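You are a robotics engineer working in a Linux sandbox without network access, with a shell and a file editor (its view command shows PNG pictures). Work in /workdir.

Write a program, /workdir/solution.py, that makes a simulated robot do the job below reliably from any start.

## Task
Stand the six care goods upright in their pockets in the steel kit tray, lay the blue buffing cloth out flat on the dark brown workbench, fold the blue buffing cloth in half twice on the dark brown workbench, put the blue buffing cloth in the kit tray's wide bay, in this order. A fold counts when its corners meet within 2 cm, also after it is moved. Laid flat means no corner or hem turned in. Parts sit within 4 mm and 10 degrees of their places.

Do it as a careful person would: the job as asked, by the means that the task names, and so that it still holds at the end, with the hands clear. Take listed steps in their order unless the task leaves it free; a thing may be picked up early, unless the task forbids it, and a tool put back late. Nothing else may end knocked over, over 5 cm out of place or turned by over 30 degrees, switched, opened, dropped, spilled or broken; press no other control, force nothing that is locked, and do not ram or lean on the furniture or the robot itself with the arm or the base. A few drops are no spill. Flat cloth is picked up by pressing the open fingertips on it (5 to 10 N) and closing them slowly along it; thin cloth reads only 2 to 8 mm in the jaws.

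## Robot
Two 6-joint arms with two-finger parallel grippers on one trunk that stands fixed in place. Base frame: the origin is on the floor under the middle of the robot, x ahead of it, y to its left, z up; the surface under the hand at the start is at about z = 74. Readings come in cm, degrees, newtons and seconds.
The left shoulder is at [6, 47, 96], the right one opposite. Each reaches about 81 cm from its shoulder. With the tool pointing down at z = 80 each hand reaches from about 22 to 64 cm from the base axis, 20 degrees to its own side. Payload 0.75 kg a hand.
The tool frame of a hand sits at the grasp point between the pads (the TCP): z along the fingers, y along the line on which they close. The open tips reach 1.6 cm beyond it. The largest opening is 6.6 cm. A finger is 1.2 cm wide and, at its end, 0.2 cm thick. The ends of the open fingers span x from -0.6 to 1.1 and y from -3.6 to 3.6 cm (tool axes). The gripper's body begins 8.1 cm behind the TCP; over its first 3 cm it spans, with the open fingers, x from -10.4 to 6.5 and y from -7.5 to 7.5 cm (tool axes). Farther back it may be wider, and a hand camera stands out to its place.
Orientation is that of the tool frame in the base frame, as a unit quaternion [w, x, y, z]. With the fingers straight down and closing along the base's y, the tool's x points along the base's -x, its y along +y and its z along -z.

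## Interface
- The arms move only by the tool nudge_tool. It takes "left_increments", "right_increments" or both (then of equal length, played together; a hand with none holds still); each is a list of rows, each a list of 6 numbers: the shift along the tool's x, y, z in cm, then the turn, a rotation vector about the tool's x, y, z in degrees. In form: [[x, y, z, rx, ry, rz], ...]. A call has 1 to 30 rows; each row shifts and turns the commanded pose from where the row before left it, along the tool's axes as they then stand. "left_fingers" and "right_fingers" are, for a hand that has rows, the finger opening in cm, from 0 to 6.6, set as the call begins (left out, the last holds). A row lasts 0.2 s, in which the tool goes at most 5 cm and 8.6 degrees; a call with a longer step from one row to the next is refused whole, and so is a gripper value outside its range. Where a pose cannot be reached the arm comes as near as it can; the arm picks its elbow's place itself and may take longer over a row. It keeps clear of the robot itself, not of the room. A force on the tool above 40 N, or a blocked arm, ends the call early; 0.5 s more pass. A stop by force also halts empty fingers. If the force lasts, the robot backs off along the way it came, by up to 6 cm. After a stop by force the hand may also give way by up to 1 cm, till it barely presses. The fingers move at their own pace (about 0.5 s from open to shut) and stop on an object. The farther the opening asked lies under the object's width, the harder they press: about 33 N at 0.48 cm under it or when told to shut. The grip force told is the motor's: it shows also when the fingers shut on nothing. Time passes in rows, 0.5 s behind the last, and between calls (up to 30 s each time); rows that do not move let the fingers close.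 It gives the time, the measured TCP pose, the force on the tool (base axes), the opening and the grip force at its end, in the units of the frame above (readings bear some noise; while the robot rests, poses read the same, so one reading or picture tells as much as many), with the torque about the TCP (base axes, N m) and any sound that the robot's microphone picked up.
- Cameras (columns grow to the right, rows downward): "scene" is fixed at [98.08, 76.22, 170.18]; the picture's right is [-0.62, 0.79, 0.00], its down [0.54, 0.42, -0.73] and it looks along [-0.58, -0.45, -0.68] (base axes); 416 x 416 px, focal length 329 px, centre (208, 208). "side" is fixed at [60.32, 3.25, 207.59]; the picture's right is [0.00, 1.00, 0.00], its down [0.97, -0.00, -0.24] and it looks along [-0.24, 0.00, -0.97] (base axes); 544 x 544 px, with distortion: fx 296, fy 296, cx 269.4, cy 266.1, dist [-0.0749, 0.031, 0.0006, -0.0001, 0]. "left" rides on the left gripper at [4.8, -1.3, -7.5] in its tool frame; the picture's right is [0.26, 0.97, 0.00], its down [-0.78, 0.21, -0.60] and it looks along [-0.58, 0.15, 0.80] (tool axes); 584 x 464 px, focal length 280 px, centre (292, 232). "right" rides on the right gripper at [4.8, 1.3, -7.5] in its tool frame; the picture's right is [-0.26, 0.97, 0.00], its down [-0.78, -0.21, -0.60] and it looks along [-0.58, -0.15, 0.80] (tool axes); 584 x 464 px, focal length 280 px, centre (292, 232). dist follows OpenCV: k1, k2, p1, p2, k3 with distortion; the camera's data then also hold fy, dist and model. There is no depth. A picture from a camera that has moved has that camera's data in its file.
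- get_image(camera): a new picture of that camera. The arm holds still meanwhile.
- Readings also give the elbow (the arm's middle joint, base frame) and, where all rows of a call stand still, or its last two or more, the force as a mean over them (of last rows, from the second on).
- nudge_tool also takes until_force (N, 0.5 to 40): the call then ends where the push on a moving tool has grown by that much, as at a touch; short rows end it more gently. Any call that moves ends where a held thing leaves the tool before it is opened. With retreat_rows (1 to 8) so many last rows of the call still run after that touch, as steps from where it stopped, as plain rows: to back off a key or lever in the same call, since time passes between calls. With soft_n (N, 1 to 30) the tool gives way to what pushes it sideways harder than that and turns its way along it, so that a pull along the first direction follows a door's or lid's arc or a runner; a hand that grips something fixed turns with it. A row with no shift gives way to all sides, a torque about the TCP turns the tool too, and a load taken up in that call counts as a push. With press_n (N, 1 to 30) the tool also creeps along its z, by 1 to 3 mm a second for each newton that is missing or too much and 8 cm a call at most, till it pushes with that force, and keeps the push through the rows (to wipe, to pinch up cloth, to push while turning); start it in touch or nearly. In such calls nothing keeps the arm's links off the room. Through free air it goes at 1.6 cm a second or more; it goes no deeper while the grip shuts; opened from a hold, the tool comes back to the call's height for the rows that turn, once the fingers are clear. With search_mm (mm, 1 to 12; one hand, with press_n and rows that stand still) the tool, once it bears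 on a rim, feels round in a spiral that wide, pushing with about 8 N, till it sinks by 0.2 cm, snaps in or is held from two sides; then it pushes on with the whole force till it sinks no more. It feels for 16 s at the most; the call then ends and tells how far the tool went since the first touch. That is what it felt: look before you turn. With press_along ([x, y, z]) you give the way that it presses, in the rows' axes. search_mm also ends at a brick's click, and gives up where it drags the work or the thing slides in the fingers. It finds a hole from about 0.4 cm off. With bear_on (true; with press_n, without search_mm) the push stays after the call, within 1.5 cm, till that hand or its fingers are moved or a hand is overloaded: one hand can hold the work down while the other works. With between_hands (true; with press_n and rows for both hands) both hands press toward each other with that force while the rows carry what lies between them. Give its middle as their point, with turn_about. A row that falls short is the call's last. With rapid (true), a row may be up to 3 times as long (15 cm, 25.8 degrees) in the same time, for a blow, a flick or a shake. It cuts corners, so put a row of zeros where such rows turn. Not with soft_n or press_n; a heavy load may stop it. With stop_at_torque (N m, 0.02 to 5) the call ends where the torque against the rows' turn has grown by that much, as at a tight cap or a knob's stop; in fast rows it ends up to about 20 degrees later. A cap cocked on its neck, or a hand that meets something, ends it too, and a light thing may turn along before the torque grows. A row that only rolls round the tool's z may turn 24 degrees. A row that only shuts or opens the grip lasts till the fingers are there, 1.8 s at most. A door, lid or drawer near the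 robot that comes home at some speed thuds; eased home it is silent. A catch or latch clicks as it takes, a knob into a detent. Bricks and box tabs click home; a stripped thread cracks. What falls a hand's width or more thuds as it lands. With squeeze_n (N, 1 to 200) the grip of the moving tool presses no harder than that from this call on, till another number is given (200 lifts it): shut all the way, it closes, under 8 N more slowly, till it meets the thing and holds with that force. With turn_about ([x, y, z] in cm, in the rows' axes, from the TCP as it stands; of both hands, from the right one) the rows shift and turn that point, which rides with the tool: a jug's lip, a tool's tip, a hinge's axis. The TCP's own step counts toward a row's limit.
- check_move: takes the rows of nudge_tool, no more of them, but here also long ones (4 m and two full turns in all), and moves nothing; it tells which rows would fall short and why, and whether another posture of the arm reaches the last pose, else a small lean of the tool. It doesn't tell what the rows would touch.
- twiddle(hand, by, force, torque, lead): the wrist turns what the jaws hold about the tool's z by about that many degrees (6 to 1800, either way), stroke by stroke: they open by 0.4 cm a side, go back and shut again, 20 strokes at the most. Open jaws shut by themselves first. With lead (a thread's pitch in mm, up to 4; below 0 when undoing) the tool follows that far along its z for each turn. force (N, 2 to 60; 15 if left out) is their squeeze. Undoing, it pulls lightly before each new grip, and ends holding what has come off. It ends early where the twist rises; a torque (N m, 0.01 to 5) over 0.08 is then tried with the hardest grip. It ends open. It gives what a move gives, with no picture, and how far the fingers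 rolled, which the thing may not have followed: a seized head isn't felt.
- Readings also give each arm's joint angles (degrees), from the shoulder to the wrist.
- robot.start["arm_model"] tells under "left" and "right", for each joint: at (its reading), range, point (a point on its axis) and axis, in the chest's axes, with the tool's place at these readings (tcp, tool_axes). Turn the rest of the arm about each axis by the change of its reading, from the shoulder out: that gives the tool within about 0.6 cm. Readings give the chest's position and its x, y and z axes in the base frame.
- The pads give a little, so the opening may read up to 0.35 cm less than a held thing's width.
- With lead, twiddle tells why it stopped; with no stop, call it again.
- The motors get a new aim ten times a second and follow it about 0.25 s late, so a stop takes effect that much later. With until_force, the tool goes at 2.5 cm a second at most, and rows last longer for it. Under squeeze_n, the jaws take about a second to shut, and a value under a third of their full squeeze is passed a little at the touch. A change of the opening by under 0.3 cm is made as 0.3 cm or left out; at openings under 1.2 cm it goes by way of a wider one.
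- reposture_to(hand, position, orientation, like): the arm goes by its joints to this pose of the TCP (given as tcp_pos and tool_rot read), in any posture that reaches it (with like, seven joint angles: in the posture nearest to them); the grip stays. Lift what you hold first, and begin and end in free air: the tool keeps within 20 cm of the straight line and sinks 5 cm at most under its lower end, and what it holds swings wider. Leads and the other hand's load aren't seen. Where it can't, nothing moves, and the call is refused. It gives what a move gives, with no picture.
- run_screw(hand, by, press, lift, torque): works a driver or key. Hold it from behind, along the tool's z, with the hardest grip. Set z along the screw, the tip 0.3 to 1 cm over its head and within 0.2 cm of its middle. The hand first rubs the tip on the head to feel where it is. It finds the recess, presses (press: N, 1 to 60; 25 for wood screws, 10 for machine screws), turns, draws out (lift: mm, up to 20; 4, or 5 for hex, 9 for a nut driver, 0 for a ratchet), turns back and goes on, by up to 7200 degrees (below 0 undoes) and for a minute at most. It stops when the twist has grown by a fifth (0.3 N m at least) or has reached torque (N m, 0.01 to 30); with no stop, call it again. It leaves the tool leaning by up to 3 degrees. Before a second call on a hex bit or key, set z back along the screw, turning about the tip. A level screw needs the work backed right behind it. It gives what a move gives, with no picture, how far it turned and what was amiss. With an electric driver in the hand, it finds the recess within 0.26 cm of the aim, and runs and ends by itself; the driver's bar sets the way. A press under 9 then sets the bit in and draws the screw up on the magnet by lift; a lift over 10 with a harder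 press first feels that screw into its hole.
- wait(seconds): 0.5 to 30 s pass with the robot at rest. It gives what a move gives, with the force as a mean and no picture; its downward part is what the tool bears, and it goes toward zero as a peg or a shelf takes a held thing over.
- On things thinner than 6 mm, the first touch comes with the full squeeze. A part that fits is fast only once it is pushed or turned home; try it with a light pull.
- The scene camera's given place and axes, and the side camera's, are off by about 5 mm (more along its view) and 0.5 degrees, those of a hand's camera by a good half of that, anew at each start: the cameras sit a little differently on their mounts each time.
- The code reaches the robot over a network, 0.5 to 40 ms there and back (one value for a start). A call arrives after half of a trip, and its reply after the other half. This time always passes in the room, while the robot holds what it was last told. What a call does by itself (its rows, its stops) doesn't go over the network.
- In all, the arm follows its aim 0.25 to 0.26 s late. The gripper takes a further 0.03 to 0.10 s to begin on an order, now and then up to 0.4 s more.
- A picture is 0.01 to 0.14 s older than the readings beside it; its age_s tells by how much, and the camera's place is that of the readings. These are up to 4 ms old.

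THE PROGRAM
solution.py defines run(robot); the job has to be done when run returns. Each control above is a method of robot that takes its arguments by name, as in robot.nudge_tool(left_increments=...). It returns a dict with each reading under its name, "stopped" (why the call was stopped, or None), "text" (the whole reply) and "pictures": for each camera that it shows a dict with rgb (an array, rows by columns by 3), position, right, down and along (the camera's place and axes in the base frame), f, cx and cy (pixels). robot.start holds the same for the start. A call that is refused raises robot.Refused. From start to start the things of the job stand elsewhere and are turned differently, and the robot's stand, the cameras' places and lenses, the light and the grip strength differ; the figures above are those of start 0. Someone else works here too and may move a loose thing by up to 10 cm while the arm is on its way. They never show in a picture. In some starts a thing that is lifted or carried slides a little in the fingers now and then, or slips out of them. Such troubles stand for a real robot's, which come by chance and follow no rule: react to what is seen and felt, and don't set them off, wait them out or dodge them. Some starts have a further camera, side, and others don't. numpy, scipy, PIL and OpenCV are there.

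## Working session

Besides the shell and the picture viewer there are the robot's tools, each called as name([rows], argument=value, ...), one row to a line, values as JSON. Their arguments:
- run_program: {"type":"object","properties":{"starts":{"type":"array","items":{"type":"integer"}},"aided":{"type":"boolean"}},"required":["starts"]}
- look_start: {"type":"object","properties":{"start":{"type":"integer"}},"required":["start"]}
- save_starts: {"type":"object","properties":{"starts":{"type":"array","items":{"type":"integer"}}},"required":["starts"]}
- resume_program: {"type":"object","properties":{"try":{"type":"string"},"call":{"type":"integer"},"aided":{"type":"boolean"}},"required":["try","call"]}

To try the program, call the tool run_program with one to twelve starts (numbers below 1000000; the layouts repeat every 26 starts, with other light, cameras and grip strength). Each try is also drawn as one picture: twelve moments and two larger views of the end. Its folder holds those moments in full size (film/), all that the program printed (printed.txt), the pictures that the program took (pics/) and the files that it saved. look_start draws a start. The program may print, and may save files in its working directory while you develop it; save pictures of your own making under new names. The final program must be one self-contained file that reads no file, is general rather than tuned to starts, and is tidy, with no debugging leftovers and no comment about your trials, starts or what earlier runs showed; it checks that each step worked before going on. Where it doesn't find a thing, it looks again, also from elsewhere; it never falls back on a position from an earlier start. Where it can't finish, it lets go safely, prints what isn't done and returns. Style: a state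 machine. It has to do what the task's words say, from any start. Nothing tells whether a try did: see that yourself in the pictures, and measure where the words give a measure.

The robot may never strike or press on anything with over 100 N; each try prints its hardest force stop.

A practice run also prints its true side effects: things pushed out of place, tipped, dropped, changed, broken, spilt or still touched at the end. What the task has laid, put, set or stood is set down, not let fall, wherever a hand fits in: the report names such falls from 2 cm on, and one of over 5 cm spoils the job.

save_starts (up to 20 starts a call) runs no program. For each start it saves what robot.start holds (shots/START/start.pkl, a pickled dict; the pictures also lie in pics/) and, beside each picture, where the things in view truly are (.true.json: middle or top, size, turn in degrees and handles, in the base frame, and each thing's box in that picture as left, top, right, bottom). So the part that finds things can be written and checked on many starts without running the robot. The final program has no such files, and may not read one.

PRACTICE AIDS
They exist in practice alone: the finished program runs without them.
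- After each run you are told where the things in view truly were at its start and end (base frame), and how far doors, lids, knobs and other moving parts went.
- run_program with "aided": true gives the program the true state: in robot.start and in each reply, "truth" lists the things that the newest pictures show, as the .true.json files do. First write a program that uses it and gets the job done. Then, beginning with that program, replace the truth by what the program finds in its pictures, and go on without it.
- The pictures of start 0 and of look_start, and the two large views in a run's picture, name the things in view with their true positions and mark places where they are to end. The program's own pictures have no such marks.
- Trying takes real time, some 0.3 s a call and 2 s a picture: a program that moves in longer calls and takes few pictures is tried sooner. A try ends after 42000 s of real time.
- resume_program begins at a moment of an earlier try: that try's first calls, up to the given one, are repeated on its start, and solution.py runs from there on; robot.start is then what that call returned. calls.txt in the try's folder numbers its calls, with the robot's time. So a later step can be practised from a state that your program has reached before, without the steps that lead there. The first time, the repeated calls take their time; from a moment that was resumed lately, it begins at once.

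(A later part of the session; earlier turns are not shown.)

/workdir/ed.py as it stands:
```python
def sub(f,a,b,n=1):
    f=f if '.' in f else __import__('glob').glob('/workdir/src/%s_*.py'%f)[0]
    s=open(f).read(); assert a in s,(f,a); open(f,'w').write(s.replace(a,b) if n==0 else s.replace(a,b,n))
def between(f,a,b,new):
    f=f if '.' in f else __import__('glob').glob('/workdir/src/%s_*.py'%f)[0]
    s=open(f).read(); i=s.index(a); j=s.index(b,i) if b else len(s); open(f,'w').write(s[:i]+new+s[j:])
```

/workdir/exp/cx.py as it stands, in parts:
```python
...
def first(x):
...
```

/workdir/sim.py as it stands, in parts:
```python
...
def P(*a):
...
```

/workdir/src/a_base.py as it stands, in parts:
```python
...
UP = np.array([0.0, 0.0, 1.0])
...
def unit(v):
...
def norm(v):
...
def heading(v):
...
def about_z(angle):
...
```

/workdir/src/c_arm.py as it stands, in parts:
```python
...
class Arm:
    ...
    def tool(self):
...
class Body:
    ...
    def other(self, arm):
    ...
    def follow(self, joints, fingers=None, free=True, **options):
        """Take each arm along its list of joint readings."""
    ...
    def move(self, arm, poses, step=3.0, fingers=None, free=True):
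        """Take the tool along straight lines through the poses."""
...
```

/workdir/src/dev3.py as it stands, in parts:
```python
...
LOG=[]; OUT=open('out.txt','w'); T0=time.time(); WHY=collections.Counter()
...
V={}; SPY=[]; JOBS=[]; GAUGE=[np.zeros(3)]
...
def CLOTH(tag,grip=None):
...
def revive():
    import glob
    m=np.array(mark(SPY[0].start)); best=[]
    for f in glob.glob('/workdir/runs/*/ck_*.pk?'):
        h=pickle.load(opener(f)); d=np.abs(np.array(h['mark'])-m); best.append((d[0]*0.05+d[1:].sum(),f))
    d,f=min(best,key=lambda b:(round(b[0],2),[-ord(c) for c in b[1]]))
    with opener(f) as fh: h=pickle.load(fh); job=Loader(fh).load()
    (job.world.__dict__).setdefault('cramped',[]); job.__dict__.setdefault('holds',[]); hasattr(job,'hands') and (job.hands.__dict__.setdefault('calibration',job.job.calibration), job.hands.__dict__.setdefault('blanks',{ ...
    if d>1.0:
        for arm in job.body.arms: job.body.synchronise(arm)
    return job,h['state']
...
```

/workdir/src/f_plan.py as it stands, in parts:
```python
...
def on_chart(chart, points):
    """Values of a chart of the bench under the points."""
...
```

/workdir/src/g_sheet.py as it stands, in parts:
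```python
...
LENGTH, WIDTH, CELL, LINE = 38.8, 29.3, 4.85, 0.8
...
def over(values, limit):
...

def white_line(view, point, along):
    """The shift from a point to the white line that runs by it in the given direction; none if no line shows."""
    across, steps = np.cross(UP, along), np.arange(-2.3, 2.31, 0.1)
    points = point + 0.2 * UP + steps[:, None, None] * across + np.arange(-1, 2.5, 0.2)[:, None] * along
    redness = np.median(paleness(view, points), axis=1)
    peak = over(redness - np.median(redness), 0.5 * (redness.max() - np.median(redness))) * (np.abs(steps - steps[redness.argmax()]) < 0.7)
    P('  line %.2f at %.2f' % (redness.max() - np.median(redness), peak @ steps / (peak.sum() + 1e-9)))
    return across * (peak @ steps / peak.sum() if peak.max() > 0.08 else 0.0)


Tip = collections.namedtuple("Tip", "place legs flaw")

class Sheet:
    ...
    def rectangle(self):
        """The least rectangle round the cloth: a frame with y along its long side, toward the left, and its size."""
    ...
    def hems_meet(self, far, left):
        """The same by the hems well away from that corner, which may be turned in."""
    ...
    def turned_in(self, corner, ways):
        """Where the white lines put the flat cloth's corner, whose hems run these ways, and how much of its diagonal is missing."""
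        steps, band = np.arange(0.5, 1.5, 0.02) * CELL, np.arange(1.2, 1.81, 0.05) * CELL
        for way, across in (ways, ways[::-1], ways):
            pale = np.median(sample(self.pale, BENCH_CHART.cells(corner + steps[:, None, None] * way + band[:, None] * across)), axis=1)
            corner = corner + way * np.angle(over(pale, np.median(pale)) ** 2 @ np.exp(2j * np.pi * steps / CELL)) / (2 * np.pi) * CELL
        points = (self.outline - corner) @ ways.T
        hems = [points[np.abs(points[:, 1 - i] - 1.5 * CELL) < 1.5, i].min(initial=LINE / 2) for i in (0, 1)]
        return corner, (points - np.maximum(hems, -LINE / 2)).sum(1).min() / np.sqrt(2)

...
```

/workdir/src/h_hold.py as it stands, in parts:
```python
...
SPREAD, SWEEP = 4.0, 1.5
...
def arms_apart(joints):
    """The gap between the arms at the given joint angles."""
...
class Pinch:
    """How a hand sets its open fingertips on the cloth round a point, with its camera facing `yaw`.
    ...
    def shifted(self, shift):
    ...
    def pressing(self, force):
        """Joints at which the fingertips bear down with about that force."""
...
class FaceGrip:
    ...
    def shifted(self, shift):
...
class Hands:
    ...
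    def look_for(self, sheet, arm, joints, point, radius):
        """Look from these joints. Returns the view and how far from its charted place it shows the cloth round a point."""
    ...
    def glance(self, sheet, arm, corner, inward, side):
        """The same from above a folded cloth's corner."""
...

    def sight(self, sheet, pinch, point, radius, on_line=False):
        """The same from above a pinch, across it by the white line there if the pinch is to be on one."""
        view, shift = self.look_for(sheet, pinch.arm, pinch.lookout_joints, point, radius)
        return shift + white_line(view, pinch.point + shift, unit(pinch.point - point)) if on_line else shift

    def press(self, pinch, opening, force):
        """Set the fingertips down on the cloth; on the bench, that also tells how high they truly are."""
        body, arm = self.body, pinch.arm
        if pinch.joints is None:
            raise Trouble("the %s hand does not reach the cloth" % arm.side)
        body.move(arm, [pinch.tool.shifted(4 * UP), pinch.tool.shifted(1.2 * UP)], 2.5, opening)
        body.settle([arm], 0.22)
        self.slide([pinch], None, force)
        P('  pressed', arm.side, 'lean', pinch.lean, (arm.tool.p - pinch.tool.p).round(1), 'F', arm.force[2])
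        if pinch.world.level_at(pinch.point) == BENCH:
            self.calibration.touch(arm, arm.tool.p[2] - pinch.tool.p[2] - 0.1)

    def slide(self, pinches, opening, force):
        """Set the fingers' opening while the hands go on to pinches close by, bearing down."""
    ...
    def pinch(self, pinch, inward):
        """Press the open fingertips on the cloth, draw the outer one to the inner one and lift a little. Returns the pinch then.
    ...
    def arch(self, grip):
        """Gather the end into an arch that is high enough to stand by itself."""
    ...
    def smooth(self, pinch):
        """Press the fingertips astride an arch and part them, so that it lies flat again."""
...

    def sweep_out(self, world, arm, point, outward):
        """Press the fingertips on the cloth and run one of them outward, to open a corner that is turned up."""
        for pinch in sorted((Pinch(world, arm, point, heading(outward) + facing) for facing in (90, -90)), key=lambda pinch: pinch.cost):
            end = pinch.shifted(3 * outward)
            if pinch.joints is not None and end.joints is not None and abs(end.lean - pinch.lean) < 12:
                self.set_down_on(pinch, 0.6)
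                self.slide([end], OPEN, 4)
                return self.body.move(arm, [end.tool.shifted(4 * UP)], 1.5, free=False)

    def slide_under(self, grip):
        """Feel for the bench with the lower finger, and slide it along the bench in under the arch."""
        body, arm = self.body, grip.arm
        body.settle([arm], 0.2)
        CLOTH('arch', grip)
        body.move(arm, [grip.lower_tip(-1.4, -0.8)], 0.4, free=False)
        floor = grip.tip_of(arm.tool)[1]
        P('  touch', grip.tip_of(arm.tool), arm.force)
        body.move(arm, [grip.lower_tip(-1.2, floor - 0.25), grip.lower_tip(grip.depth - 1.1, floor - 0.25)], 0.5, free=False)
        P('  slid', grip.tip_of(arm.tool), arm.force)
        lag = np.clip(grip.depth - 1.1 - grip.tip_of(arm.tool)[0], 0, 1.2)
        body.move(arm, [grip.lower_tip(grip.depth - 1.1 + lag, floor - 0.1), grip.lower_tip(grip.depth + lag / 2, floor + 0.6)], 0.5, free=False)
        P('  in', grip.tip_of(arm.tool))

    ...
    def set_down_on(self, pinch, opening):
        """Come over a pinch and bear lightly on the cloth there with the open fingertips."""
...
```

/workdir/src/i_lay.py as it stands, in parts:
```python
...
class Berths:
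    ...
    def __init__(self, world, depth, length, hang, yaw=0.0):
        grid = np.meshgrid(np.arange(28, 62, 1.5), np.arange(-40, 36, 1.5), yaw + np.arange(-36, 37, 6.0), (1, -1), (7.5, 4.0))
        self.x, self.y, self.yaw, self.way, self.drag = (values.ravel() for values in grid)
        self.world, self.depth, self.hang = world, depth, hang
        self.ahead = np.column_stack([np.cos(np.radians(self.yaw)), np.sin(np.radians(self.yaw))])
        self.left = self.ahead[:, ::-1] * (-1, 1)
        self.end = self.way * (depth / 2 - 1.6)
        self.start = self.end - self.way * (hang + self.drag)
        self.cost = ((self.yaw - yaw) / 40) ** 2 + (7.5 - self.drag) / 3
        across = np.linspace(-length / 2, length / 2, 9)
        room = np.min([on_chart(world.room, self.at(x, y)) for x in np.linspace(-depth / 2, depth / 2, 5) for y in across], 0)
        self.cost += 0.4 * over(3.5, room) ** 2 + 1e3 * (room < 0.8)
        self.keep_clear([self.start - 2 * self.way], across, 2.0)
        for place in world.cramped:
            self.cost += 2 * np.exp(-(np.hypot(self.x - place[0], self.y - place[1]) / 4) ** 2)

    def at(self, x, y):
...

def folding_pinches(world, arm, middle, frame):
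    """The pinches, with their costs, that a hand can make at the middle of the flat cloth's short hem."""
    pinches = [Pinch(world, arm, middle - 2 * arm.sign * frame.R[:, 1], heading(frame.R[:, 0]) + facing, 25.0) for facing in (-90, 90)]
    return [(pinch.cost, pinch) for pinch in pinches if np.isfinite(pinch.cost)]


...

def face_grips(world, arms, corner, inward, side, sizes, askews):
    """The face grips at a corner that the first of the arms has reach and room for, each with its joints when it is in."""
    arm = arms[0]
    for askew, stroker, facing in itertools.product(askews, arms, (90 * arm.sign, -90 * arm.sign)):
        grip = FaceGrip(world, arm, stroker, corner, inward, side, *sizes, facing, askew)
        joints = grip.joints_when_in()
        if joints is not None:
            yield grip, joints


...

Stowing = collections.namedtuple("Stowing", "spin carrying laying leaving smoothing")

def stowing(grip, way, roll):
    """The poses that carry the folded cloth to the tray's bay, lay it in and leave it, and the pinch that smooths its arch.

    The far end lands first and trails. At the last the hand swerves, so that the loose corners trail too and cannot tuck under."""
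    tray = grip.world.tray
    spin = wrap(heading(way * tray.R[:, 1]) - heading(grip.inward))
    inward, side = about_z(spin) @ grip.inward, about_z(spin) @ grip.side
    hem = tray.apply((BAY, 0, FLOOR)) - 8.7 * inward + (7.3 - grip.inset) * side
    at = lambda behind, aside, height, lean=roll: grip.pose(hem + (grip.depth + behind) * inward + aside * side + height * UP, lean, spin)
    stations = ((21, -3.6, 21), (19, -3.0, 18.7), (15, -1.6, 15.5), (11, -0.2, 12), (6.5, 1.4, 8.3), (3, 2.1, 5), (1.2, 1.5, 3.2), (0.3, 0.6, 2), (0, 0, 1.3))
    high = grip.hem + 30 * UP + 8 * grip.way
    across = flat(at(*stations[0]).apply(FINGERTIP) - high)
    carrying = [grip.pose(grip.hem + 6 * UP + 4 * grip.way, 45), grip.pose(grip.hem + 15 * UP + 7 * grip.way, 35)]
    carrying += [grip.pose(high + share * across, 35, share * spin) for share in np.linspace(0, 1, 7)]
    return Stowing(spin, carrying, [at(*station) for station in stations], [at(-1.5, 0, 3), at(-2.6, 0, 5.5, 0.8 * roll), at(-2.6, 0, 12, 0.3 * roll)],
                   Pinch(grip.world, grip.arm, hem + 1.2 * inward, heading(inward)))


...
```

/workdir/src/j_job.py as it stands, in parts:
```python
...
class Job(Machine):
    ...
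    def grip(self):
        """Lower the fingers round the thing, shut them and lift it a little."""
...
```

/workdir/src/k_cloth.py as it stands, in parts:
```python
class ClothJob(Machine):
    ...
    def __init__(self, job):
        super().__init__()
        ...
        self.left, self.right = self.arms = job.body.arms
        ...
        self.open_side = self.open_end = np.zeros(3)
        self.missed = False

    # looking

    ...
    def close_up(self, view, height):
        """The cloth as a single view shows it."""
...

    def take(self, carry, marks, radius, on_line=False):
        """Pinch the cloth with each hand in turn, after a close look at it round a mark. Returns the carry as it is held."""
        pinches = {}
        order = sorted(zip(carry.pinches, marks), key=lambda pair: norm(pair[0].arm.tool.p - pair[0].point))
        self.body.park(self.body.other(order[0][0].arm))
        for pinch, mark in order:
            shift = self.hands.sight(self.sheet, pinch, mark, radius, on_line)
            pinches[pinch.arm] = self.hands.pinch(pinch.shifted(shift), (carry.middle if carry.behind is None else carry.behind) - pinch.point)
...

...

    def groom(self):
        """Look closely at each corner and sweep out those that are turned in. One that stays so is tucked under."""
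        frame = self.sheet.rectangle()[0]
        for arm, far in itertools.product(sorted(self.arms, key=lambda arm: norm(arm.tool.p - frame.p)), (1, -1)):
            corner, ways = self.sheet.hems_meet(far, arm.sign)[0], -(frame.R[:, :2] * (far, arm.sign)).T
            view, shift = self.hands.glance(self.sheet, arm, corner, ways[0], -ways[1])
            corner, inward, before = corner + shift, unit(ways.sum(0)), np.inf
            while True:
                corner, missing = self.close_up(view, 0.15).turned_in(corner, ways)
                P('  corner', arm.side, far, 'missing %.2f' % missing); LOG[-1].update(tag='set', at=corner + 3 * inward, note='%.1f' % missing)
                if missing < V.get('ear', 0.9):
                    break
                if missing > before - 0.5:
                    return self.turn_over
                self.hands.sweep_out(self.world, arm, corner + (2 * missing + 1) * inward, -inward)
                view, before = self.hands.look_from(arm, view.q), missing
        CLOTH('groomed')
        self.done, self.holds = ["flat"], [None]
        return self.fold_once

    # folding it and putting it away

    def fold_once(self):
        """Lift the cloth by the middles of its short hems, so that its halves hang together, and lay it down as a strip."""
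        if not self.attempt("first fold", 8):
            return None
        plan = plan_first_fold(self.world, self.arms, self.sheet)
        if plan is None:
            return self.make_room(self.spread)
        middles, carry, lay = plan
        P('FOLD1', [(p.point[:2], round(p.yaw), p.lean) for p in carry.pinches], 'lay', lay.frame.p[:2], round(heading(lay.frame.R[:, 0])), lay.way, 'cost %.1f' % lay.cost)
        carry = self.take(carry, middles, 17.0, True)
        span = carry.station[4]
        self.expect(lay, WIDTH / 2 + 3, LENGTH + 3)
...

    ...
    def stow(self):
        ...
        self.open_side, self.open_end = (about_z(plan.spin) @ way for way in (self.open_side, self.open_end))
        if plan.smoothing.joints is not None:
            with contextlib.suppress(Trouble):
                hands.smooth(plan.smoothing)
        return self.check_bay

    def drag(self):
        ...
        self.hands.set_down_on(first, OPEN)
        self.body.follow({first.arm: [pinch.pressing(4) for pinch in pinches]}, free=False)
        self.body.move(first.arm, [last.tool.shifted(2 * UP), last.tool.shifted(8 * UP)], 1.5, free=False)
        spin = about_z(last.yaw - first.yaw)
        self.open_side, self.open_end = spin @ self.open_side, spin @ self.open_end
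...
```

View /workdir/v/a.jpg

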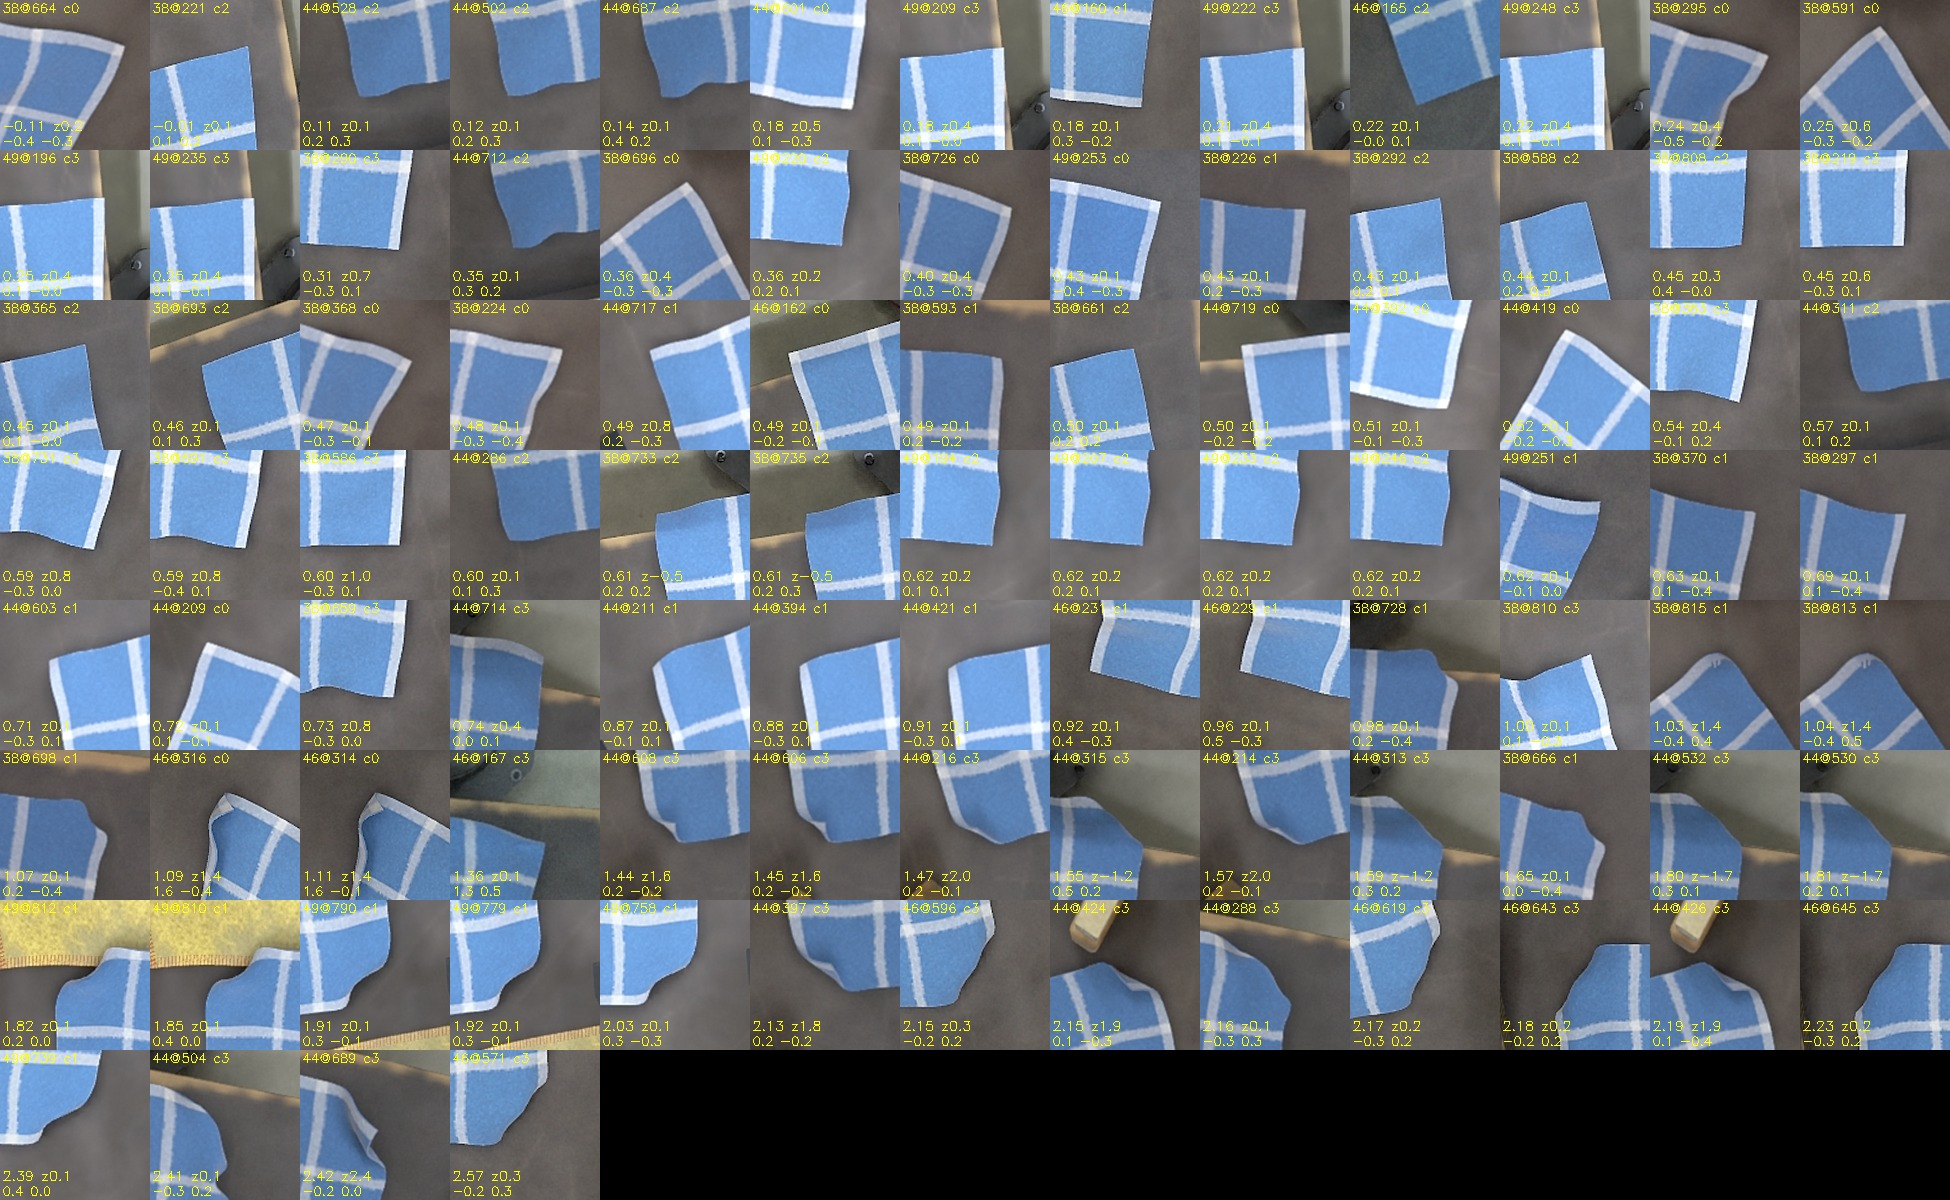

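```bash
cd /workdir && python3 - <<'E'
from ed import *
sub('g','''        hems = [points[np.abs(points[:, 1 - i] - 1.5 * CELL) < 1.5, i].min(initial=LINE / 2) for i in (0, 1)]
        return corner, (points - np.maximum(hems, -LINE / 2)).sum(1).min() / np.sqrt(2)''','''        hems = [points[np.abs(points[:, 1 - i] - 1.5 * CELL) < 1.5, i].min(initial=CELL) for i in (0, 1)]
        return corner, max((points - np.clip(hems, -LINE / 2, LINE / 2)).sum(1).min() / np.sqrt(2), max(hems) - LINE / 2)''')
sub('g','and how much of its diagonal is missing."""','and how much of it is missing."""')
between('g','def white_line','Tip = coll','')
between('h','    def sight(self','    def press(self','''    def sight(self, sheet, pinch, point, radius):
        """From above a pinch, see how far from its charted place the cloth round a point lies."""
        return self.look_for(sheet, pinch.arm, pinch.lookout_joints, point, radius)[1]

''')
between('h','    def sweep_out(self','    def slide_under','''    def stroke(self, pinches, force):
        """Take a hand that bears on the cloth along through pinches, and lift it."""
        arm, last = pinches[0].arm, pinches[-1].tool
        self.body.follow({arm: [pinch.pressing(force) for pinch in pinches + pinches[-1:]]}, free=False)
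        P('  stroke', arm.side, (arm.tool.p - last.p).round(1))
        self.body.move(arm, [last.shifted(2 * UP), last.shifted(5 * UP)], 1.5, free=False)

''')
sub('i','def face_grips(','''def plan_sweeping(world, arms, sheet, corner, inward, missing):
    """How a hand strokes outward over a turned corner while the other pins the cloth in line behind it: their pinches, or None."""
    (arm, other), ear = arms, corner + missing / 2 * inward
    for askew, far in itertools.product((0, 15, -15, 30, -30), (24, 30)):
        way = about_z(askew) @ inward
        points, place = ear + np.linspace(missing + 3, -missing / 2 - 3, 10)[:, None] * way, ear + far * way
        strokes = [[Pinch(world, arm, point, heading(ear - arm.shoulder) + facing) for point in points] for facing in (0, 50, -50, 100, -100)]
        pins = [Pinch(world, other, place, heading(place - other.shoulder) + facing) for facing in (0, 50, -50)]
        for stroke, pin in itertools.product(filter(continuous, strokes), pins):
            if on_chart(sheet.depth, place) > 3 and np.isfinite(pin.cost) and arms_apart({arm: stroke[0].joints, other: pin.joints}) > 3:
                return stroke, pin
    return None


def face_grips(''')
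sub('i','def folding_pinches(','''def continuous(pinches):
    """Whether a hand can slide from each of the pinches on to the next."""
    return all(pinch.joints is not None for pinch in pinches) and np.abs(np.diff([pinch.joints for pinch in pinches], axis=0)).max() < 8


def folding_pinches(''')
sub('i','''                if all(pinch.joints is not None for pinch in pinches) and np.isfinite(pinches[0].cost) \\
                        and np.abs(np.diff([pinch.joints for pinch in pinches], axis=0)).max() < 8:''','''                if continuous(pinches) and np.isfinite(pinches[0].cost):''')
sub('i','over(3.5, room)','over(4.0, room)')
sub('i','"spin carrying laying leaving smoothing"','"spin carrying laying leaving"')
sub('i',', and the pinch that smooths its arch.','.')
sub('i',''', at(-2.6, 0, 12, 0.3 * roll)],
                   Pinch(grip.world, grip.arm, hem + 1.2 * inward, heading(inward)))''',''', at(-2.6, 0, 12, 0.3 * roll)])''')
sub('k','''        if plan.smoothing.joints is not None:
            with contextlib.suppress(Trouble):
                hands.smooth(plan.smoothing)
''','')
sub('k','''        self.body.follow({first.arm: [pinch.pressing(4) for pinch in pinches]}, free=False)
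        self.body.move(first.arm, [last.tool.shifted(2 * UP), last.tool.shifted(8 * UP)], 1.5, free=False)
''','''        self.hands.stroke(pinches, 4)
''')
sub('k','def take(self, carry, marks, radius, on_line=False):','def take(self, carry, marks, radius, aside=0.0):')
sub('k','self.hands.sight(self.sheet, pinch, mark, radius, on_line)','self.hands.sight(self.sheet, pinch, mark, radius) + aside')
sub('k','''        carry = self.take(carry, middles, 17.0, True)
''','''        carry = self.take(carry, middles, 17.0, -V.get('aside', 0.85) * lay.way * self.sheet.rectangle()[0].R[:, 0])
''')
sub('k','''so that its halves hang together, and lay it down as a strip."""''','''so that its halves hang together, and lay it down as a strip.

        The half that ends beneath also makes the crease's loop, so it gets a little more of the width."""''')
between('k','    def groom(self)','    # folding it and','''    def groom(self):
        """Look closely at each corner, and sweep out those that are turned in. One that stays so is tucked under."""
        frame, worst = self.sheet.rectangle()[0], 0.0
        for arm, far in itertools.product(sorted(self.arms, key=lambda arm: norm(arm.tool.p - frame.p)), (1, -1)):
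            corner, ways = self.sheet.hems_meet(far, arm.sign)[0], -(frame.R[:, :2] * (far, arm.sign)).T
            view, shift = self.hands.glance(self.sheet, arm, corner, ways[0], -ways[1])
            corner, missing = self.close_up(view, 0.15).turned_in(corner + shift, ways)
            P('  corner', arm.side, far, 'missing %.2f' % missing); LOG[-1].update(tag='set', at=corner + 3 * unit(ways.sum(0)), note='%.1f' % missing)
            worst = max(worst, missing)
            if 0.85 < missing < self.swept.get((arm, far), np.inf) - 0.4:
                self.swept[arm, far] = missing
                plan = plan_sweeping(self.world, (arm, self.body.other(arm)), self.sheet, corner, unit(ways.sum(0)), missing)
                if plan:
                    return self.sweep(*plan)
        if worst > 1.15:
            return self.turn_over
        CLOTH('groomed')
        self.done, self.holds = ["flat"], [None]
        return self.fold_once

    def sweep(self, stroke, pin):
        P('SWEEP', stroke[0].point[:2], stroke[-1].point[:2], stroke[0].lean, 'pin', pin.point[:2], pin.lean)
        self.hands.set_down_on(stroke[0], 0.6)
        self.hands.set_down_on(pin, SPREAD)
        self.hands.slide([pin], None, 9)
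        self.hands.stroke(stroke, 2.5)
        self.hands.stroke([pin], 4)
        return self.inspect

''')
sub('k','''        self.missed = False

    # looking''','''        self.missed, self.swept = False, {}

    # looking''')
sub('k','''        pinches = {}
        order''','''        pinches, self.swept = {}, {}
        order''')
E
sed -i "s/job.__dict__.setdefault('missed',False),/job.__dict__.setdefault('missed',False), job.__dict__.setdefault('swept',{}),/" src/dev3.py; cat sim.py | head -70; python3 -u sim.py 8 2>&1 | tail -5
```

```text
# offline run of the cloth states: exact arms, drawn pictures, scripted cloth
import sys,os,json,glob,traceback,types
args=sys.argv[1:]; os.makedirs('/tmp/sim%d'%os.getpid(),exist_ok=True); os.chdir('/tmp/sim%d'%os.getpid())
for _f in sorted(glob.glob('/workdir/src/[a-z]_*.py'))+['/workdir/src/dev3.py']: exec(compile(open(_f).read(),_f,'exec'))
class Fake: start={}; Refused=KeyError
Spy(Fake()); KEEP.clear(); VERBOSE='-v' in args; LINES=[]
def P(*a):
    t=' '.join(map(str,a))
    if VERBOSE or t.startswith(('FOLD','STOW','DRAG',' plan','PULL','TROUBLE','  why','END','BAY')): print(t[:230])
SHOW=lambda j:None; EXTRA=lambda *a:None
def truth(n):
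    th={}
    for f in glob.glob('/workdir/shots/%d/pics/*.true.json'%n):
        for t in json.load(open(f))['things']: th[t['name']]=t
    return th
TEX=Chart((0,-120),(110,90),0.2); S=types.SimpleNamespace()
def rect(frame,a,b): return frame.apply(np.array([(-a,-b,0),(a,-b,0),(a,b,0),(-a,b,0)])/2)
def paint():
    im=np.full(TEX.shape+(3,),(150,150,135),np.uint8); T=Pose(S.table,np.eye(3))
    for poly,col in ((rect(T,72,158),(59,55,54)),(rect(T.shifted(vec(25,-9.2,0)),36,27.5),(170,100,60)),(rect(T.shifted(vec(-3,-38,0)),15,15),(150,135,50)),(rect(S.tray,26.8,24.6),(170,170,170)),(S.cloth,(55,85,130))):
        im[TEX.polygon(poly)>0]=col
    S.im=im
def picture(self,cam):
    a=self.left if cam=='left' else self.right; pose=a.camera_at(a.q)[0]; SPY[0].n+=1
    pic=dict(rgb=np.zeros((464,584,3),np.uint8),position=pose.p,right=pose.R[:,0],down=pose.R[:,1],along=pose.R[:,2],f=280,cx=292,cy=232)
    pts=vec(25,-20,BENCH+0.2)+np.array([(0,0,0),(1,0,0),(1,1,0),(0,1,0)])*5; K=np.array([[280,0,291.5],[0,280,231.5],[0,0,1]])
    H=K@pose.R.T@np.column_stack([vec(0.2,0,0),vec(0,0.2,0),vec(*TEX.low,BENCH+0.2)-pose.p])
    pic['rgb']=cv2.warpPerspective(S.im,H,(584,464)); return View(pic)
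def send(self,rows,fingers=None,**o):
    SPY[0].n+=1; SPY[0].clock+=0.5+0.2*max(map(len,rows.values()))
    for a,r in rows.items():
        assert all(norm(x[:3])<=5 and norm(x[3:])<=8.6 for x in r),('row too long',max(norm(x[:3]) for x in r),max(norm(x[3:]) for x in r))
        a.q=a.goal.copy()
        if fingers is not None: a.opening=max(fingers,0.37)
    g=arms_apart({a:a.q for a in self.arms})
    if g<1: print('ARMS MEET %.1f'%g)
Body.send=send; Body.picture=picture; Body.wait=lambda s,t:None; Arm.learn_give=lambda s,m:None; Job.locate_tray=lambda s:(s.body.park(s.right),s.body.travel(s.left,next(s.left.viewpoints(s.world.tray.apply([0,0,FOAM]),(28,33,38),87))))
_expect=ClothJob.expect
def expect(s,lay,*a): S.lay=lay; _expect(s,lay,*a)
ClothJob.expect=expect
_let=Hands.let_go
def let_go(s,carry,o):
    _let(s,carry,o); l=S.lay; w=l.way
    if l.hang==26:
        S.cloth=rect(l.frame,WIDTH,LENGTH); S.hems+=1
        if S.hems==1:
            a,b=WIDTH/2,LENGTH/2; S.cloth=l.frame.apply(np.array([(-a,-b,0),(a-4,-b,0),(a,4-b,0),(a,b-4,0),(a-4,b,0),(-a,b,0)])*vec(w,1,1))
    elif l.hang==14.5: S.cloth=rect(l.frame,WIDTH/2,LENGTH)
    elif l.hang==22: S.cloth=l.frame.apply(np.array([(11.7,24.2,0),(-11.7,6.55,0),(-6.6,0,0),(-11.7,-6.55,0),(11.7,-24.2,0)])*vec(w,1,1))
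    else: S.cloth=l.frame.apply(np.array([(21,0,0),(5,11,0),(-23,0,0),(5,-11,0)])*vec(w,1,1))
    paint()
Hands.let_go=let_go
_att=ClothJob.attempt
ClothJob.attempt=lambda s,w,l:_att(s,w,min(l,5))
World.chart_rim=lambda s,v:setattr(s,'to_bin',s.to_bin+1.5)
Sheet.alignment=lambda s,a,b,p=4:0.8
Hands.stretch=lambda s,c,step,most:most-3
_ld=Hands.lay_down
def lay_down(s,arm,*a):
    _ld(s,arm,*a)
    S.cloth=rect(S.lay.frame@Pose((0,LENGTH/4,0),np.eye(3)),WIDTH/2,LENGTH/2) if arm.side=='right' else rect(S.tray@Pose((BAY,0,BENCH),np.eye(3)),WIDTH/2,LENGTH/2); paint()
Hands.lay_down=lay_down
Sheet.layer_corners=lambda s,c,*a:[c,c]
Sheet.creased_on_line=lambda *a:True
Sheet.turned_in=lambda s,c,w:(c,((s.outline-c)@unit(w.sum(0))).min())
LOG.append({}); OPT.clear(); Body.look=_look
_dr=ClothJob.drag
def drag(s):
    e0=s.expected.mean(0); o=s.open_end.copy(); r=_dr(s)
    if r==s.inspect: S.cloth=s.expected.mean(0)+(S.cloth-e0)@about_z(heading(s.open_end)-heading(o)).T; paint()
  File "/workdir/src/i_lay.py", line 325, in plan_stowing_cloth
    P('  way', way, 'roll', roll, 'smooth', plan.smoothing.joints is not None, plan.smoothing.lean)
                                            ^^^^^^^^^^^^^^
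AttributeError: 'Stowing' object has no attribute 'smoothing'
```

```bash
cd /workdir && cat src/j_job.py
```

```text
# ---------------------------------------------------------------- the job

# x, y, z, heading of the camera, lean
SURVEY_POSES = ((42, 20, 106, -25, 20), (40, 50, 106, 10, 20), (40, 8, 108, -90, 10), (34, 8, 108, -150, -15))
MORE_SURVEY_POSES = ((50, 35, 104, 0, 10), (36, 50, 106, -90, 0), (40, 20, 106, 90, 0), (36, 30, 106, 180, -10))
RIGHT_POSES = ((40, -12, 104, 45, 0), (36, -25, 102, -40, -10), (40, -14, 102, 140, 0), (44, -4, 100, 30, 30),
               (34, -18, 106, -110, 0))


class Machine:
    """A state machine. Each state is a method that returns the next one; after trouble, `recover` names it."""

    def __init__(self):
        self.attempts = collections.Counter()

    def run(self, state):
        while state:
            try:
                state = state()
            except Trouble as trouble:
                state = self.recover(state, trouble)

    def attempt(self, what, limit):
        """Count a try at something; false once it has been tried too often."""
        self.attempts[what] += 1
        return self.attempts[what] <= limit


class Job(Machine):
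    """Gets to know the bench and the arms, and stands the goods in their pockets."""

    def __init__(self, robot):
        super().__init__()
        self.body = Body(robot)
        self.left, self.right = self.body.arms
        self.calibration = self.world = self.grain = self.blank = None
        self.transfer = self.held = None

    def visit(self, arm, poses):
        """Look from those of the poses, all high above the bench, that are in reach."""
        views = []
        for x, y, z, yaw, lean in poses:
            q = arm.joints_for(Pose([x, y, z], pointing_down(yaw, lean)), np.zeros(6))
            if q is not None:
                self.body.travel(arm, q, fingers=OPEN)
                views.append(self.body.look(arm))
        return views

    # getting to know the bench and the arms

    def wake(self):
        for arm in self.body.arms:
            self.body.synchronise(arm)
        return self.find_tray

    def guess_tray(self):
        """The tray's rough place by the fixed cameras, or by the left hand's if they do not show it well."""
        for arm in self.body.arms:
            self.body.park(arm)
        guesses = [search_tray(self.body.picture(camera)) for camera in self.body.fixed_cameras]
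        if max(score for score, _ in guesses) < 0.3 or not self.attempt("tray by the fixed cameras", 2):
            self.attempts["tray by the fixed cameras"] = 0
            guesses = [search_tray(view) for view in self.visit(self.left, MORE_SURVEY_POSES)]
        return max(guesses, key=lambda guess: guess[0])[1]

    def find_tray(self):
        for arm in self.body.arms:
            arm.errors[:] = 0
        self.calibration = Calibration(self.body.arms, self.guess_tray())
        return self.calibrate_left

    def calibrate_left(self):
        """Learn the left arm's faults from how it sees the tray from several sides."""
        arm, calibration = self.left, self.calibration
        self.blank = self.body.look(arm)
        views, options, good = [self.blank], calibration.viewpoints(arm, self.blank), 0
        while good < 5:
            if not options or len(views) > good + 3:
                raise Trouble("the tray is not where it was seen")
            q, _ = options.pop(int(np.argmax([calibration.gain(arm, *option) for option in options])))
            self.body.travel(arm, q, fingers=OPEN)
            views.append(self.body.look(arm))
            align_view(views[-1], calibration.tray)
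            share, information = fit_view(views[-1], calibration.tray)
            good += share > 0.7 and calibration.add(arm, views[-1], information)
        arm.mount = fit_mount(arm, views)
        self.world = World(calibration.tray)
        return self.survey

    def calibrate_right(self):
        """Learn the right arm's faults from the bench's mottle, as the left hand's camera charted it."""
        arm = self.right
        self.body.park(self.left)
        views, good = self.visit(arm, RIGHT_POSES), 0
        for view in views:
            view.pose = arm.camera_at(view.q)[0]
            matches, information = fit_to_bench(view, self.grain)
            good += matches >= 12 and self.calibration.add(arm, view, information, of_tray=False)
        if good < 3:
            raise Trouble("the right hand's camera does not know the bench again")
        arm.mount = fit_mount(arm, views)
        self.body.park(arm)
        return self.choose

    def locate_tray(self):
        """Look at the whole tray with the empty left hand, and find it anew if it has been moved. Returns the view."""
        arm, world = self.left, self.world
        self.body.park(self.right)
        for tries in range(4):
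            places = list(itertools.islice(arm.viewpoints(world.tray.apply([STRIP / 2, 0, FOAM]), (28, 33, 38), 87), 8))
            if not places:
                break
            self.body.travel(arm, places[tries * 3 % len(places)], fingers=OPEN)
            view = self.body.look(arm)
            world.tray_touched()
            if world.track_tray(view):
                return view
            world.move_tray(search_tray(view, world.tray.p[:2] - 34, world.tray.p[:2] + 34)[1])
            world.tray_touched(3)
            if world.track_tray(view):
                return view
            world.move_tray(self.guess_tray())
        raise Trouble("the tray is not found")

    # the goods

    def seated(self, view, pocket):
        """The good that a view shows standing in a pocket, or None."""
        world, view = self.world, copy.copy(view)
        thing = world.in_pocket(pocket)
        seat, distance = thing.pose, norm(thing.middle - view.pose.p)
        for other in world.things:
            if other.pocket not in (None, pocket) and norm(other.middle - view.pose.p) < distance:
                view.hide(other.points, 2)
        if view.shows(view.project(thing.points[thing.points[:, 2] > FOAM])).mean() < 0.5:
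            return None
        thing.fit(view, np.eye(3), (0.2, 0.2, 0.4, 2, 2, 2), 0.5)
        miss = seat.twist_to(thing.pose)
        P('  seated', pocket, '%.2f %.2f' % (thing.score, thing.sharpness), miss)
        least = 0.3 if any(other.pocket == pocket and other.checked for other in world.things) else 0.62
        return thing if thing.score > least and norm(miss[:2]) < 0.7 and miss[2] < 0.6 and norm(miss[3:5]) < 9 else None

    def identify(self, views):
        """Work out from the views which goods stand in their pockets and where the others are."""
        world = self.world
        world.things = [world.in_pocket(pocket, True) for pocket in range(len(POCKETS))
                        if any(self.seated(view, pocket) for view in views)]
        for name, kind in KINDS.items():
            placed = [thing for thing in world.things if thing.kind is kind]
            lacking, loose = sum(pocket[0] == name for pocket in POCKETS) - len(placed), []
            for upright in (True, False):
                if sum(thing.score > 0.8 for thing in loose) < lacking:
                    for level, view in itertools.product((BENCH, FLOOR, FOAM), views):
                        loose += spot(view, kind, lambda p: world.on_bench(p) and world.level_at(p) == level, level, upright)
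                    loose = distinct([thing for thing in loose if thing.score > 0.6
                                      and all(norm(thing.middle - other.middle) > 3 for other in placed)], views)
            world.things += loose[:lacking]

    def survey(self):
        """Find the tray and all the goods, in their pockets or not."""
        views = [self.locate_tray()] + self.visit(self.left, SURVEY_POSES)
        if self.grain is None:
            grains = [bench_grain(view) for view in views]
            self.grain = sum(grain for grain, _ in grains) / np.maximum(sum(bare for _, bare in grains), 1)
        self.identify(views)
        if len(self.world.things) < len(POCKETS):
            views += self.visit(self.left, MORE_SURVEY_POSES)
            self.identify(views)
        self.world.chart(views)
        for t in self.world.things: P(t.kind.name, t.pocket, round(t.score, 2), t.middle, round(heading(t.pose.R[:, 0])), t.upright)
        return self.choose if self.right.mount is not self.right.given_mount else self.calibrate_right

    def choose(self):
        loose = [thing for thing in self.world.things if thing.pocket is None and self.attempts[thing.kind.name] < 14]
        self.transfer = plan_next(self.world, self.body.arms, loose)
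        if self.transfer is None:
            done = sum(thing.pocket is not None for thing in self.world.things) == len(POCKETS)
            return None if done or not self.attempt("look for more goods", 2) else self.survey
        self.attempts[self.transfer.thing.kind.name] += 1
        t = self.transfer; P('PLAN', t.thing.kind.name, t.arm.side, 'lean', t.lean, 'askew', t.askew, 'width', t.width, 'pocket', t.pocket, t.thing.middle, '->', t.target.p, 'cost %.1f' % t.cost)
        return self.approach

    def approach(self):
        """Bring the open hand near the thing and look at it closely."""
        transfer, body = self.transfer, self.body
        arm, thing = transfer.arm, transfer.thing
        body.park(body.other(arm))
        body.rise(arm)
        body.travel(arm, transfer.viewpoint(self.blank), 85, transfer.wide)
        view, before = body.look(arm), thing.pose
        others = spot(view, thing.kind, lambda p: norm(p - thing.middle) < 4, thing.points[:, 2].min(), thing.upright)
        thing.refit(view)
        P('  close look %.2f' % thing.score, before.twist_to(thing.pose), [round(o.score, 2) for o in others])
        if others and others[0].score > max(thing.score + 0.03, 0.7):
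            thing.pose = others[0].pose
            return self.choose
        if thing.score < 0.55:
            raise Trouble("the %s is not where it was seen" % thing.kind.name)
        if any(arm.joints_for(tool, transfer.joints) is None for tool in transfer.way_in()):
            return self.choose
        return self.grip

    def grip(self):
        """Lower the fingers round the thing, shut them and lift it a little."""
        transfer, body = self.transfer, self.body
        arm, thing = transfer.arm, transfer.thing
        high, standoff, tool = transfer.way_in()
        body.travel(arm, arm.joints_for(high, transfer.joints), 85)
        body.move(arm, [standoff], 2.0)
        body.settle([arm], 0.4)
        view = body.look(arm)
        P('  standoff %.2f %.2f' % (view.shows(view.project(thing.points)).mean(), thing.agreement(view)))
        if view.shows(view.project(thing.points)).mean() > 0.5 and thing.agreement(view) < 0.35:
            raise Trouble("the %s is not under the hand" % thing.kind.name)
        body.move(arm, [tool], 1.0)
        before = thing.pose
        thing.fit(body.look(arm), np.eye(3), (1, 1, 0.2, 0.3, 0.3, 5 * bool(thing.kind.symmetry) + 0.1), 0.6)
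        P('  at grasp %.2f %.2f' % (thing.score, thing.sharpness), before.twist_to(thing.pose), 'tool miss', arm.tool.twist_to(thing.pose @ transfer.approach))
        if thing.score < 0.45:
            raise Trouble("the %s is not between the fingers" % thing.kind.name)
        tool = thing.pose @ transfer.approach
        if norm(arm.tool.p - tool.p) > 0.3 and arm.joints_for(tool) is not None:
            body.move(arm, [tool], 0.6, free=False)
            body.settle([arm], 0.3)
        body.fingers([arm], 0.0, squeeze_n=thing.kind.squeeze)
        P('  gripped', arm.opening, arm.grip, arm.tool.twist_to(tool))
        if not transfer.width - 0.6 < arm.opening < transfer.width + 0.5 + abs(transfer.askew) / 20:
            raise Trouble("the fingers did not close on the %s" % thing.kind.name)
        if transfer.askew:
            thing.pose = resting(thing.kind, about_z(transfer.askew) @ thing.pose.R, thing.middle[:2]).pose
            return self.release
        self.held = transfer.grasp.inverse()
        body.move(arm, [arm.tool_at(arm.goal).shifted(3.0 * UP)], 1.0, free=False)
        self.look_at_held()
        return self.carry

    def holds(self):
        return self.held is not None and self.transfer.arm.opening > self.transfer.width - 0.7

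    def look_at_held(self):
        """Measure how the thing sits in the fingers; returns the view."""
        arm, kind = self.transfer.arm, self.transfer.thing.kind
        if not self.holds():
            raise Trouble("the %s has left the fingers" % kind.name)
        view, tool = self.body.look(arm), arm.tool
        thing = Thing(kind, tool @ self.held).refit_held(view, tool)
        before = self.held
        if thing.score > 0.45:
            self.held = tool.inverse() @ thing.pose
        LOG[-1]['held'] = (kind.name, thing.pose.p, thing.pose.R)
        P('  held %.2f %.2f' % (thing.score, thing.sharpness), before.twist_to(self.held), arm.opening)
        view.hide(thing.points, 5)
        return view

    def carry(self):
        transfer = self.transfer
        arm = transfer.arm
        end = (transfer.target @ self.held.inverse()).shifted((3.6 if transfer.pocket is not None else 2.0) * UP)
        joints = arm.line(transfer.path(self.world, arm.tool_at(arm.goal), end, self.held), 2.2)
        if joints is None:
            high = arm.joints_for(end.shifted(6 * UP), np.zeros(6))
            if high is None:
                raise Trouble("the %s hand cannot carry the %s there" % (arm.side, transfer.thing.kind.name))
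            self.body.rise(arm, 90)
            self.body.travel(arm, high, 90)
            self.body.move(arm, [end], 2.0)
        else:
            self.body.follow({arm: joints})
        return self.set_down if transfer.pocket is None else self.seat

    def set_down(self):
        """Stand the held thing on the bench."""
        transfer, body = self.transfer, self.body
        arm, kind = transfer.arm, transfer.thing.kind
        self.look_at_held()
        tool = transfer.target @ self.held.inverse()
        body.move(arm, [tool.shifted(1.0 * UP)], 1.2)
        body.settle([arm], 0.3)
        body.move(arm, [tool.shifted(-0.35 * UP)], 0.4, free=False)
        transfer.thing.pose = resting(kind, transfer.target.R, (arm.tool @ self.held).apply(kind.middle)[:2]).pose
        P('  set down', (arm.tool @ self.held).p, arm.force)
        return self.release

    def seat(self):
        """Line the held thing up over its pocket by sight and ease it in, a corner first."""
        transfer, body, world = self.transfer, self.body, self.world
        arm, place = transfer.arm, world.tray.inverse() @ transfer.target
        tool_for = lambda pose: seat @ pose @ self.held.inverse()
        straight = lambda height: tool_for(Pose(height * UP, np.eye(3)))
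        height = lambda: seat.local((arm.tool @ self.held).p)[2]
        seat = transfer.target
        for tries in range(5):
            world.tray_touched(1.0 if tries else 0.5)
            sighting = world.track_tray(self.look_at_held())
            for rise in (7, 12):
                if (not sighting or sighting[1] > 0.12) and arm.joints_for(straight(rise)) is not None:
                    body.move(arm, [straight(rise)], 2.0)
                    sighting = world.track_tray(self.look_at_held()) or sighting
            if not sighting:
                raise Trouble("the tray is not where it was seen")
            seat, transfer.target = sighting[0] @ place, world.tray @ place
            entries = transfer.entries(world, self.held)
            if not entries:
                break
            above, *inward = entries[tries // 2 % len(entries)]
            body.move(arm, [tool_for(above.shifted(0.8 * UP))], 1.6)
            body.move(arm, [tool_for(above)], 0.5)
            sighting = world.track_tray(self.look_at_held()) or sighting
            seat = sighting[0] @ place
            P('  ABOVE', len(entries), turn_of(above.R), (seat.inverse() @ arm.tool @ self.held).twist_to(above), 'doubt %.2f' % sighting[1])
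            body.move(arm, [tool_for(inward[0])], 0.3, free=False)
            P('  DIP', (seat.inverse() @ arm.tool @ self.held).twist_to(inward[0]), arm.force)
            body.move(arm, [tool_for(pose) for pose in inward[1:]], 0.35, free=False)
            self.look_at_held()
            P('  UPRIGHT', (seat.inverse() @ arm.tool @ self.held).twist_to(inward[-1]), arm.force)
            if height() < 1.55 and (arm.tool @ self.held).R[2, 2] > 0.985:
                lowest = max(0.05, FOAM + 0.1 - straight(0).apply(finger_points(1, 0))[:, 2].min())
                body.move(arm, [straight(0.7), straight(min(lowest, 0.7))], 0.4, free=False)
                P('  HOME %.2f' % lowest, (seat.inverse() @ arm.tool @ self.held).p, arm.force)
                if height() < lowest + 0.6:
                    transfer.thing.pose, transfer.thing.pocket = transfer.target, transfer.pocket
                    return self.release
            body.move(arm, [arm.tool_at(arm.goal).shifted(2.4 * UP)], 0.6, free=False)
        raise Trouble("the %s does not go into its pocket" % transfer.thing.kind.name)

    def release(self):
        """Let go and back off; what was put in a pocket is checked."""
        transfer, body = self.transfer, self.body
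        arm = transfer.arm
        body.fingers([arm], transfer.wide if transfer.pocket is None else transfer.loose)
        self.held = None
        body.move(arm, [transfer.standoff(arm.tool_at(arm.goal))], 1.2, free=False)
        body.rise(arm)
        if transfer.pocket is not None:
            body.fingers([arm], OPEN)
            close = body.look(arm)
            views = (close, self.locate_tray())
            P('  TRUE', [(t['centre'], t['yaw'], t['tilt']) for t in true(transfer.thing.kind.name)], self.world.tray.p)
            if not any(self.seated(view, transfer.pocket) for view in views):
                raise Trouble("the %s does not sit in its pocket" % transfer.thing.kind.name)
            transfer.thing.checked = True
        return self.choose

    def put_aside(self):
        """Stand the held thing somewhere on the bench, to be taken anew."""
        transfer = copy.copy(self.transfer)
        arm = transfer.arm
        foot = (arm.tool @ self.held).apply(transfer.thing.kind.points)[:, 2].min()
        self.body.move(arm, [arm.tool_at(arm.goal).shifted(max(RIM + 0.4 - foot, 0) * UP)], 0.8, free=False)
        self.look_at_held()
        transfer.thing.pose, transfer.joints = arm.tool @ self.held, arm.goal
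        transfer.grasp = transfer.approach = self.held.inverse()
        transfer = plan_standing(self.world, [transfer], self.left.shoulder[:2])
        if transfer is None:
            raise Trouble("there is no place to stand the %s" % self.transfer.thing.kind.name)
        self.transfer = transfer
        return self.carry

    # when a step fails

    def recover(self, state, trouble):
        P('TROUBLE', state.__name__, trouble)
        if not self.attempt("trouble", 14):
            return None
        if self.holds():
            return self.put_aside
        return self.back_off

    def back_off(self):
        """Open the hands, lift them clear and look at everything anew."""
        self.held = None
        for arm in self.body.arms:
            if arm.tool.p[2] < 90 and self.transfer and arm is self.transfer.arm:
                self.body.fingers([arm], max(arm.opening, self.transfer.loose))
            self.body.rise(arm)
        return self.survey if self.world else self.find_tray

    def finish(self):
        P('DONE', [t.pocket for t in self.world.things])
        for arm in self.body.arms:
            self.body.rise(arm)
            self.body.park(arm)
```

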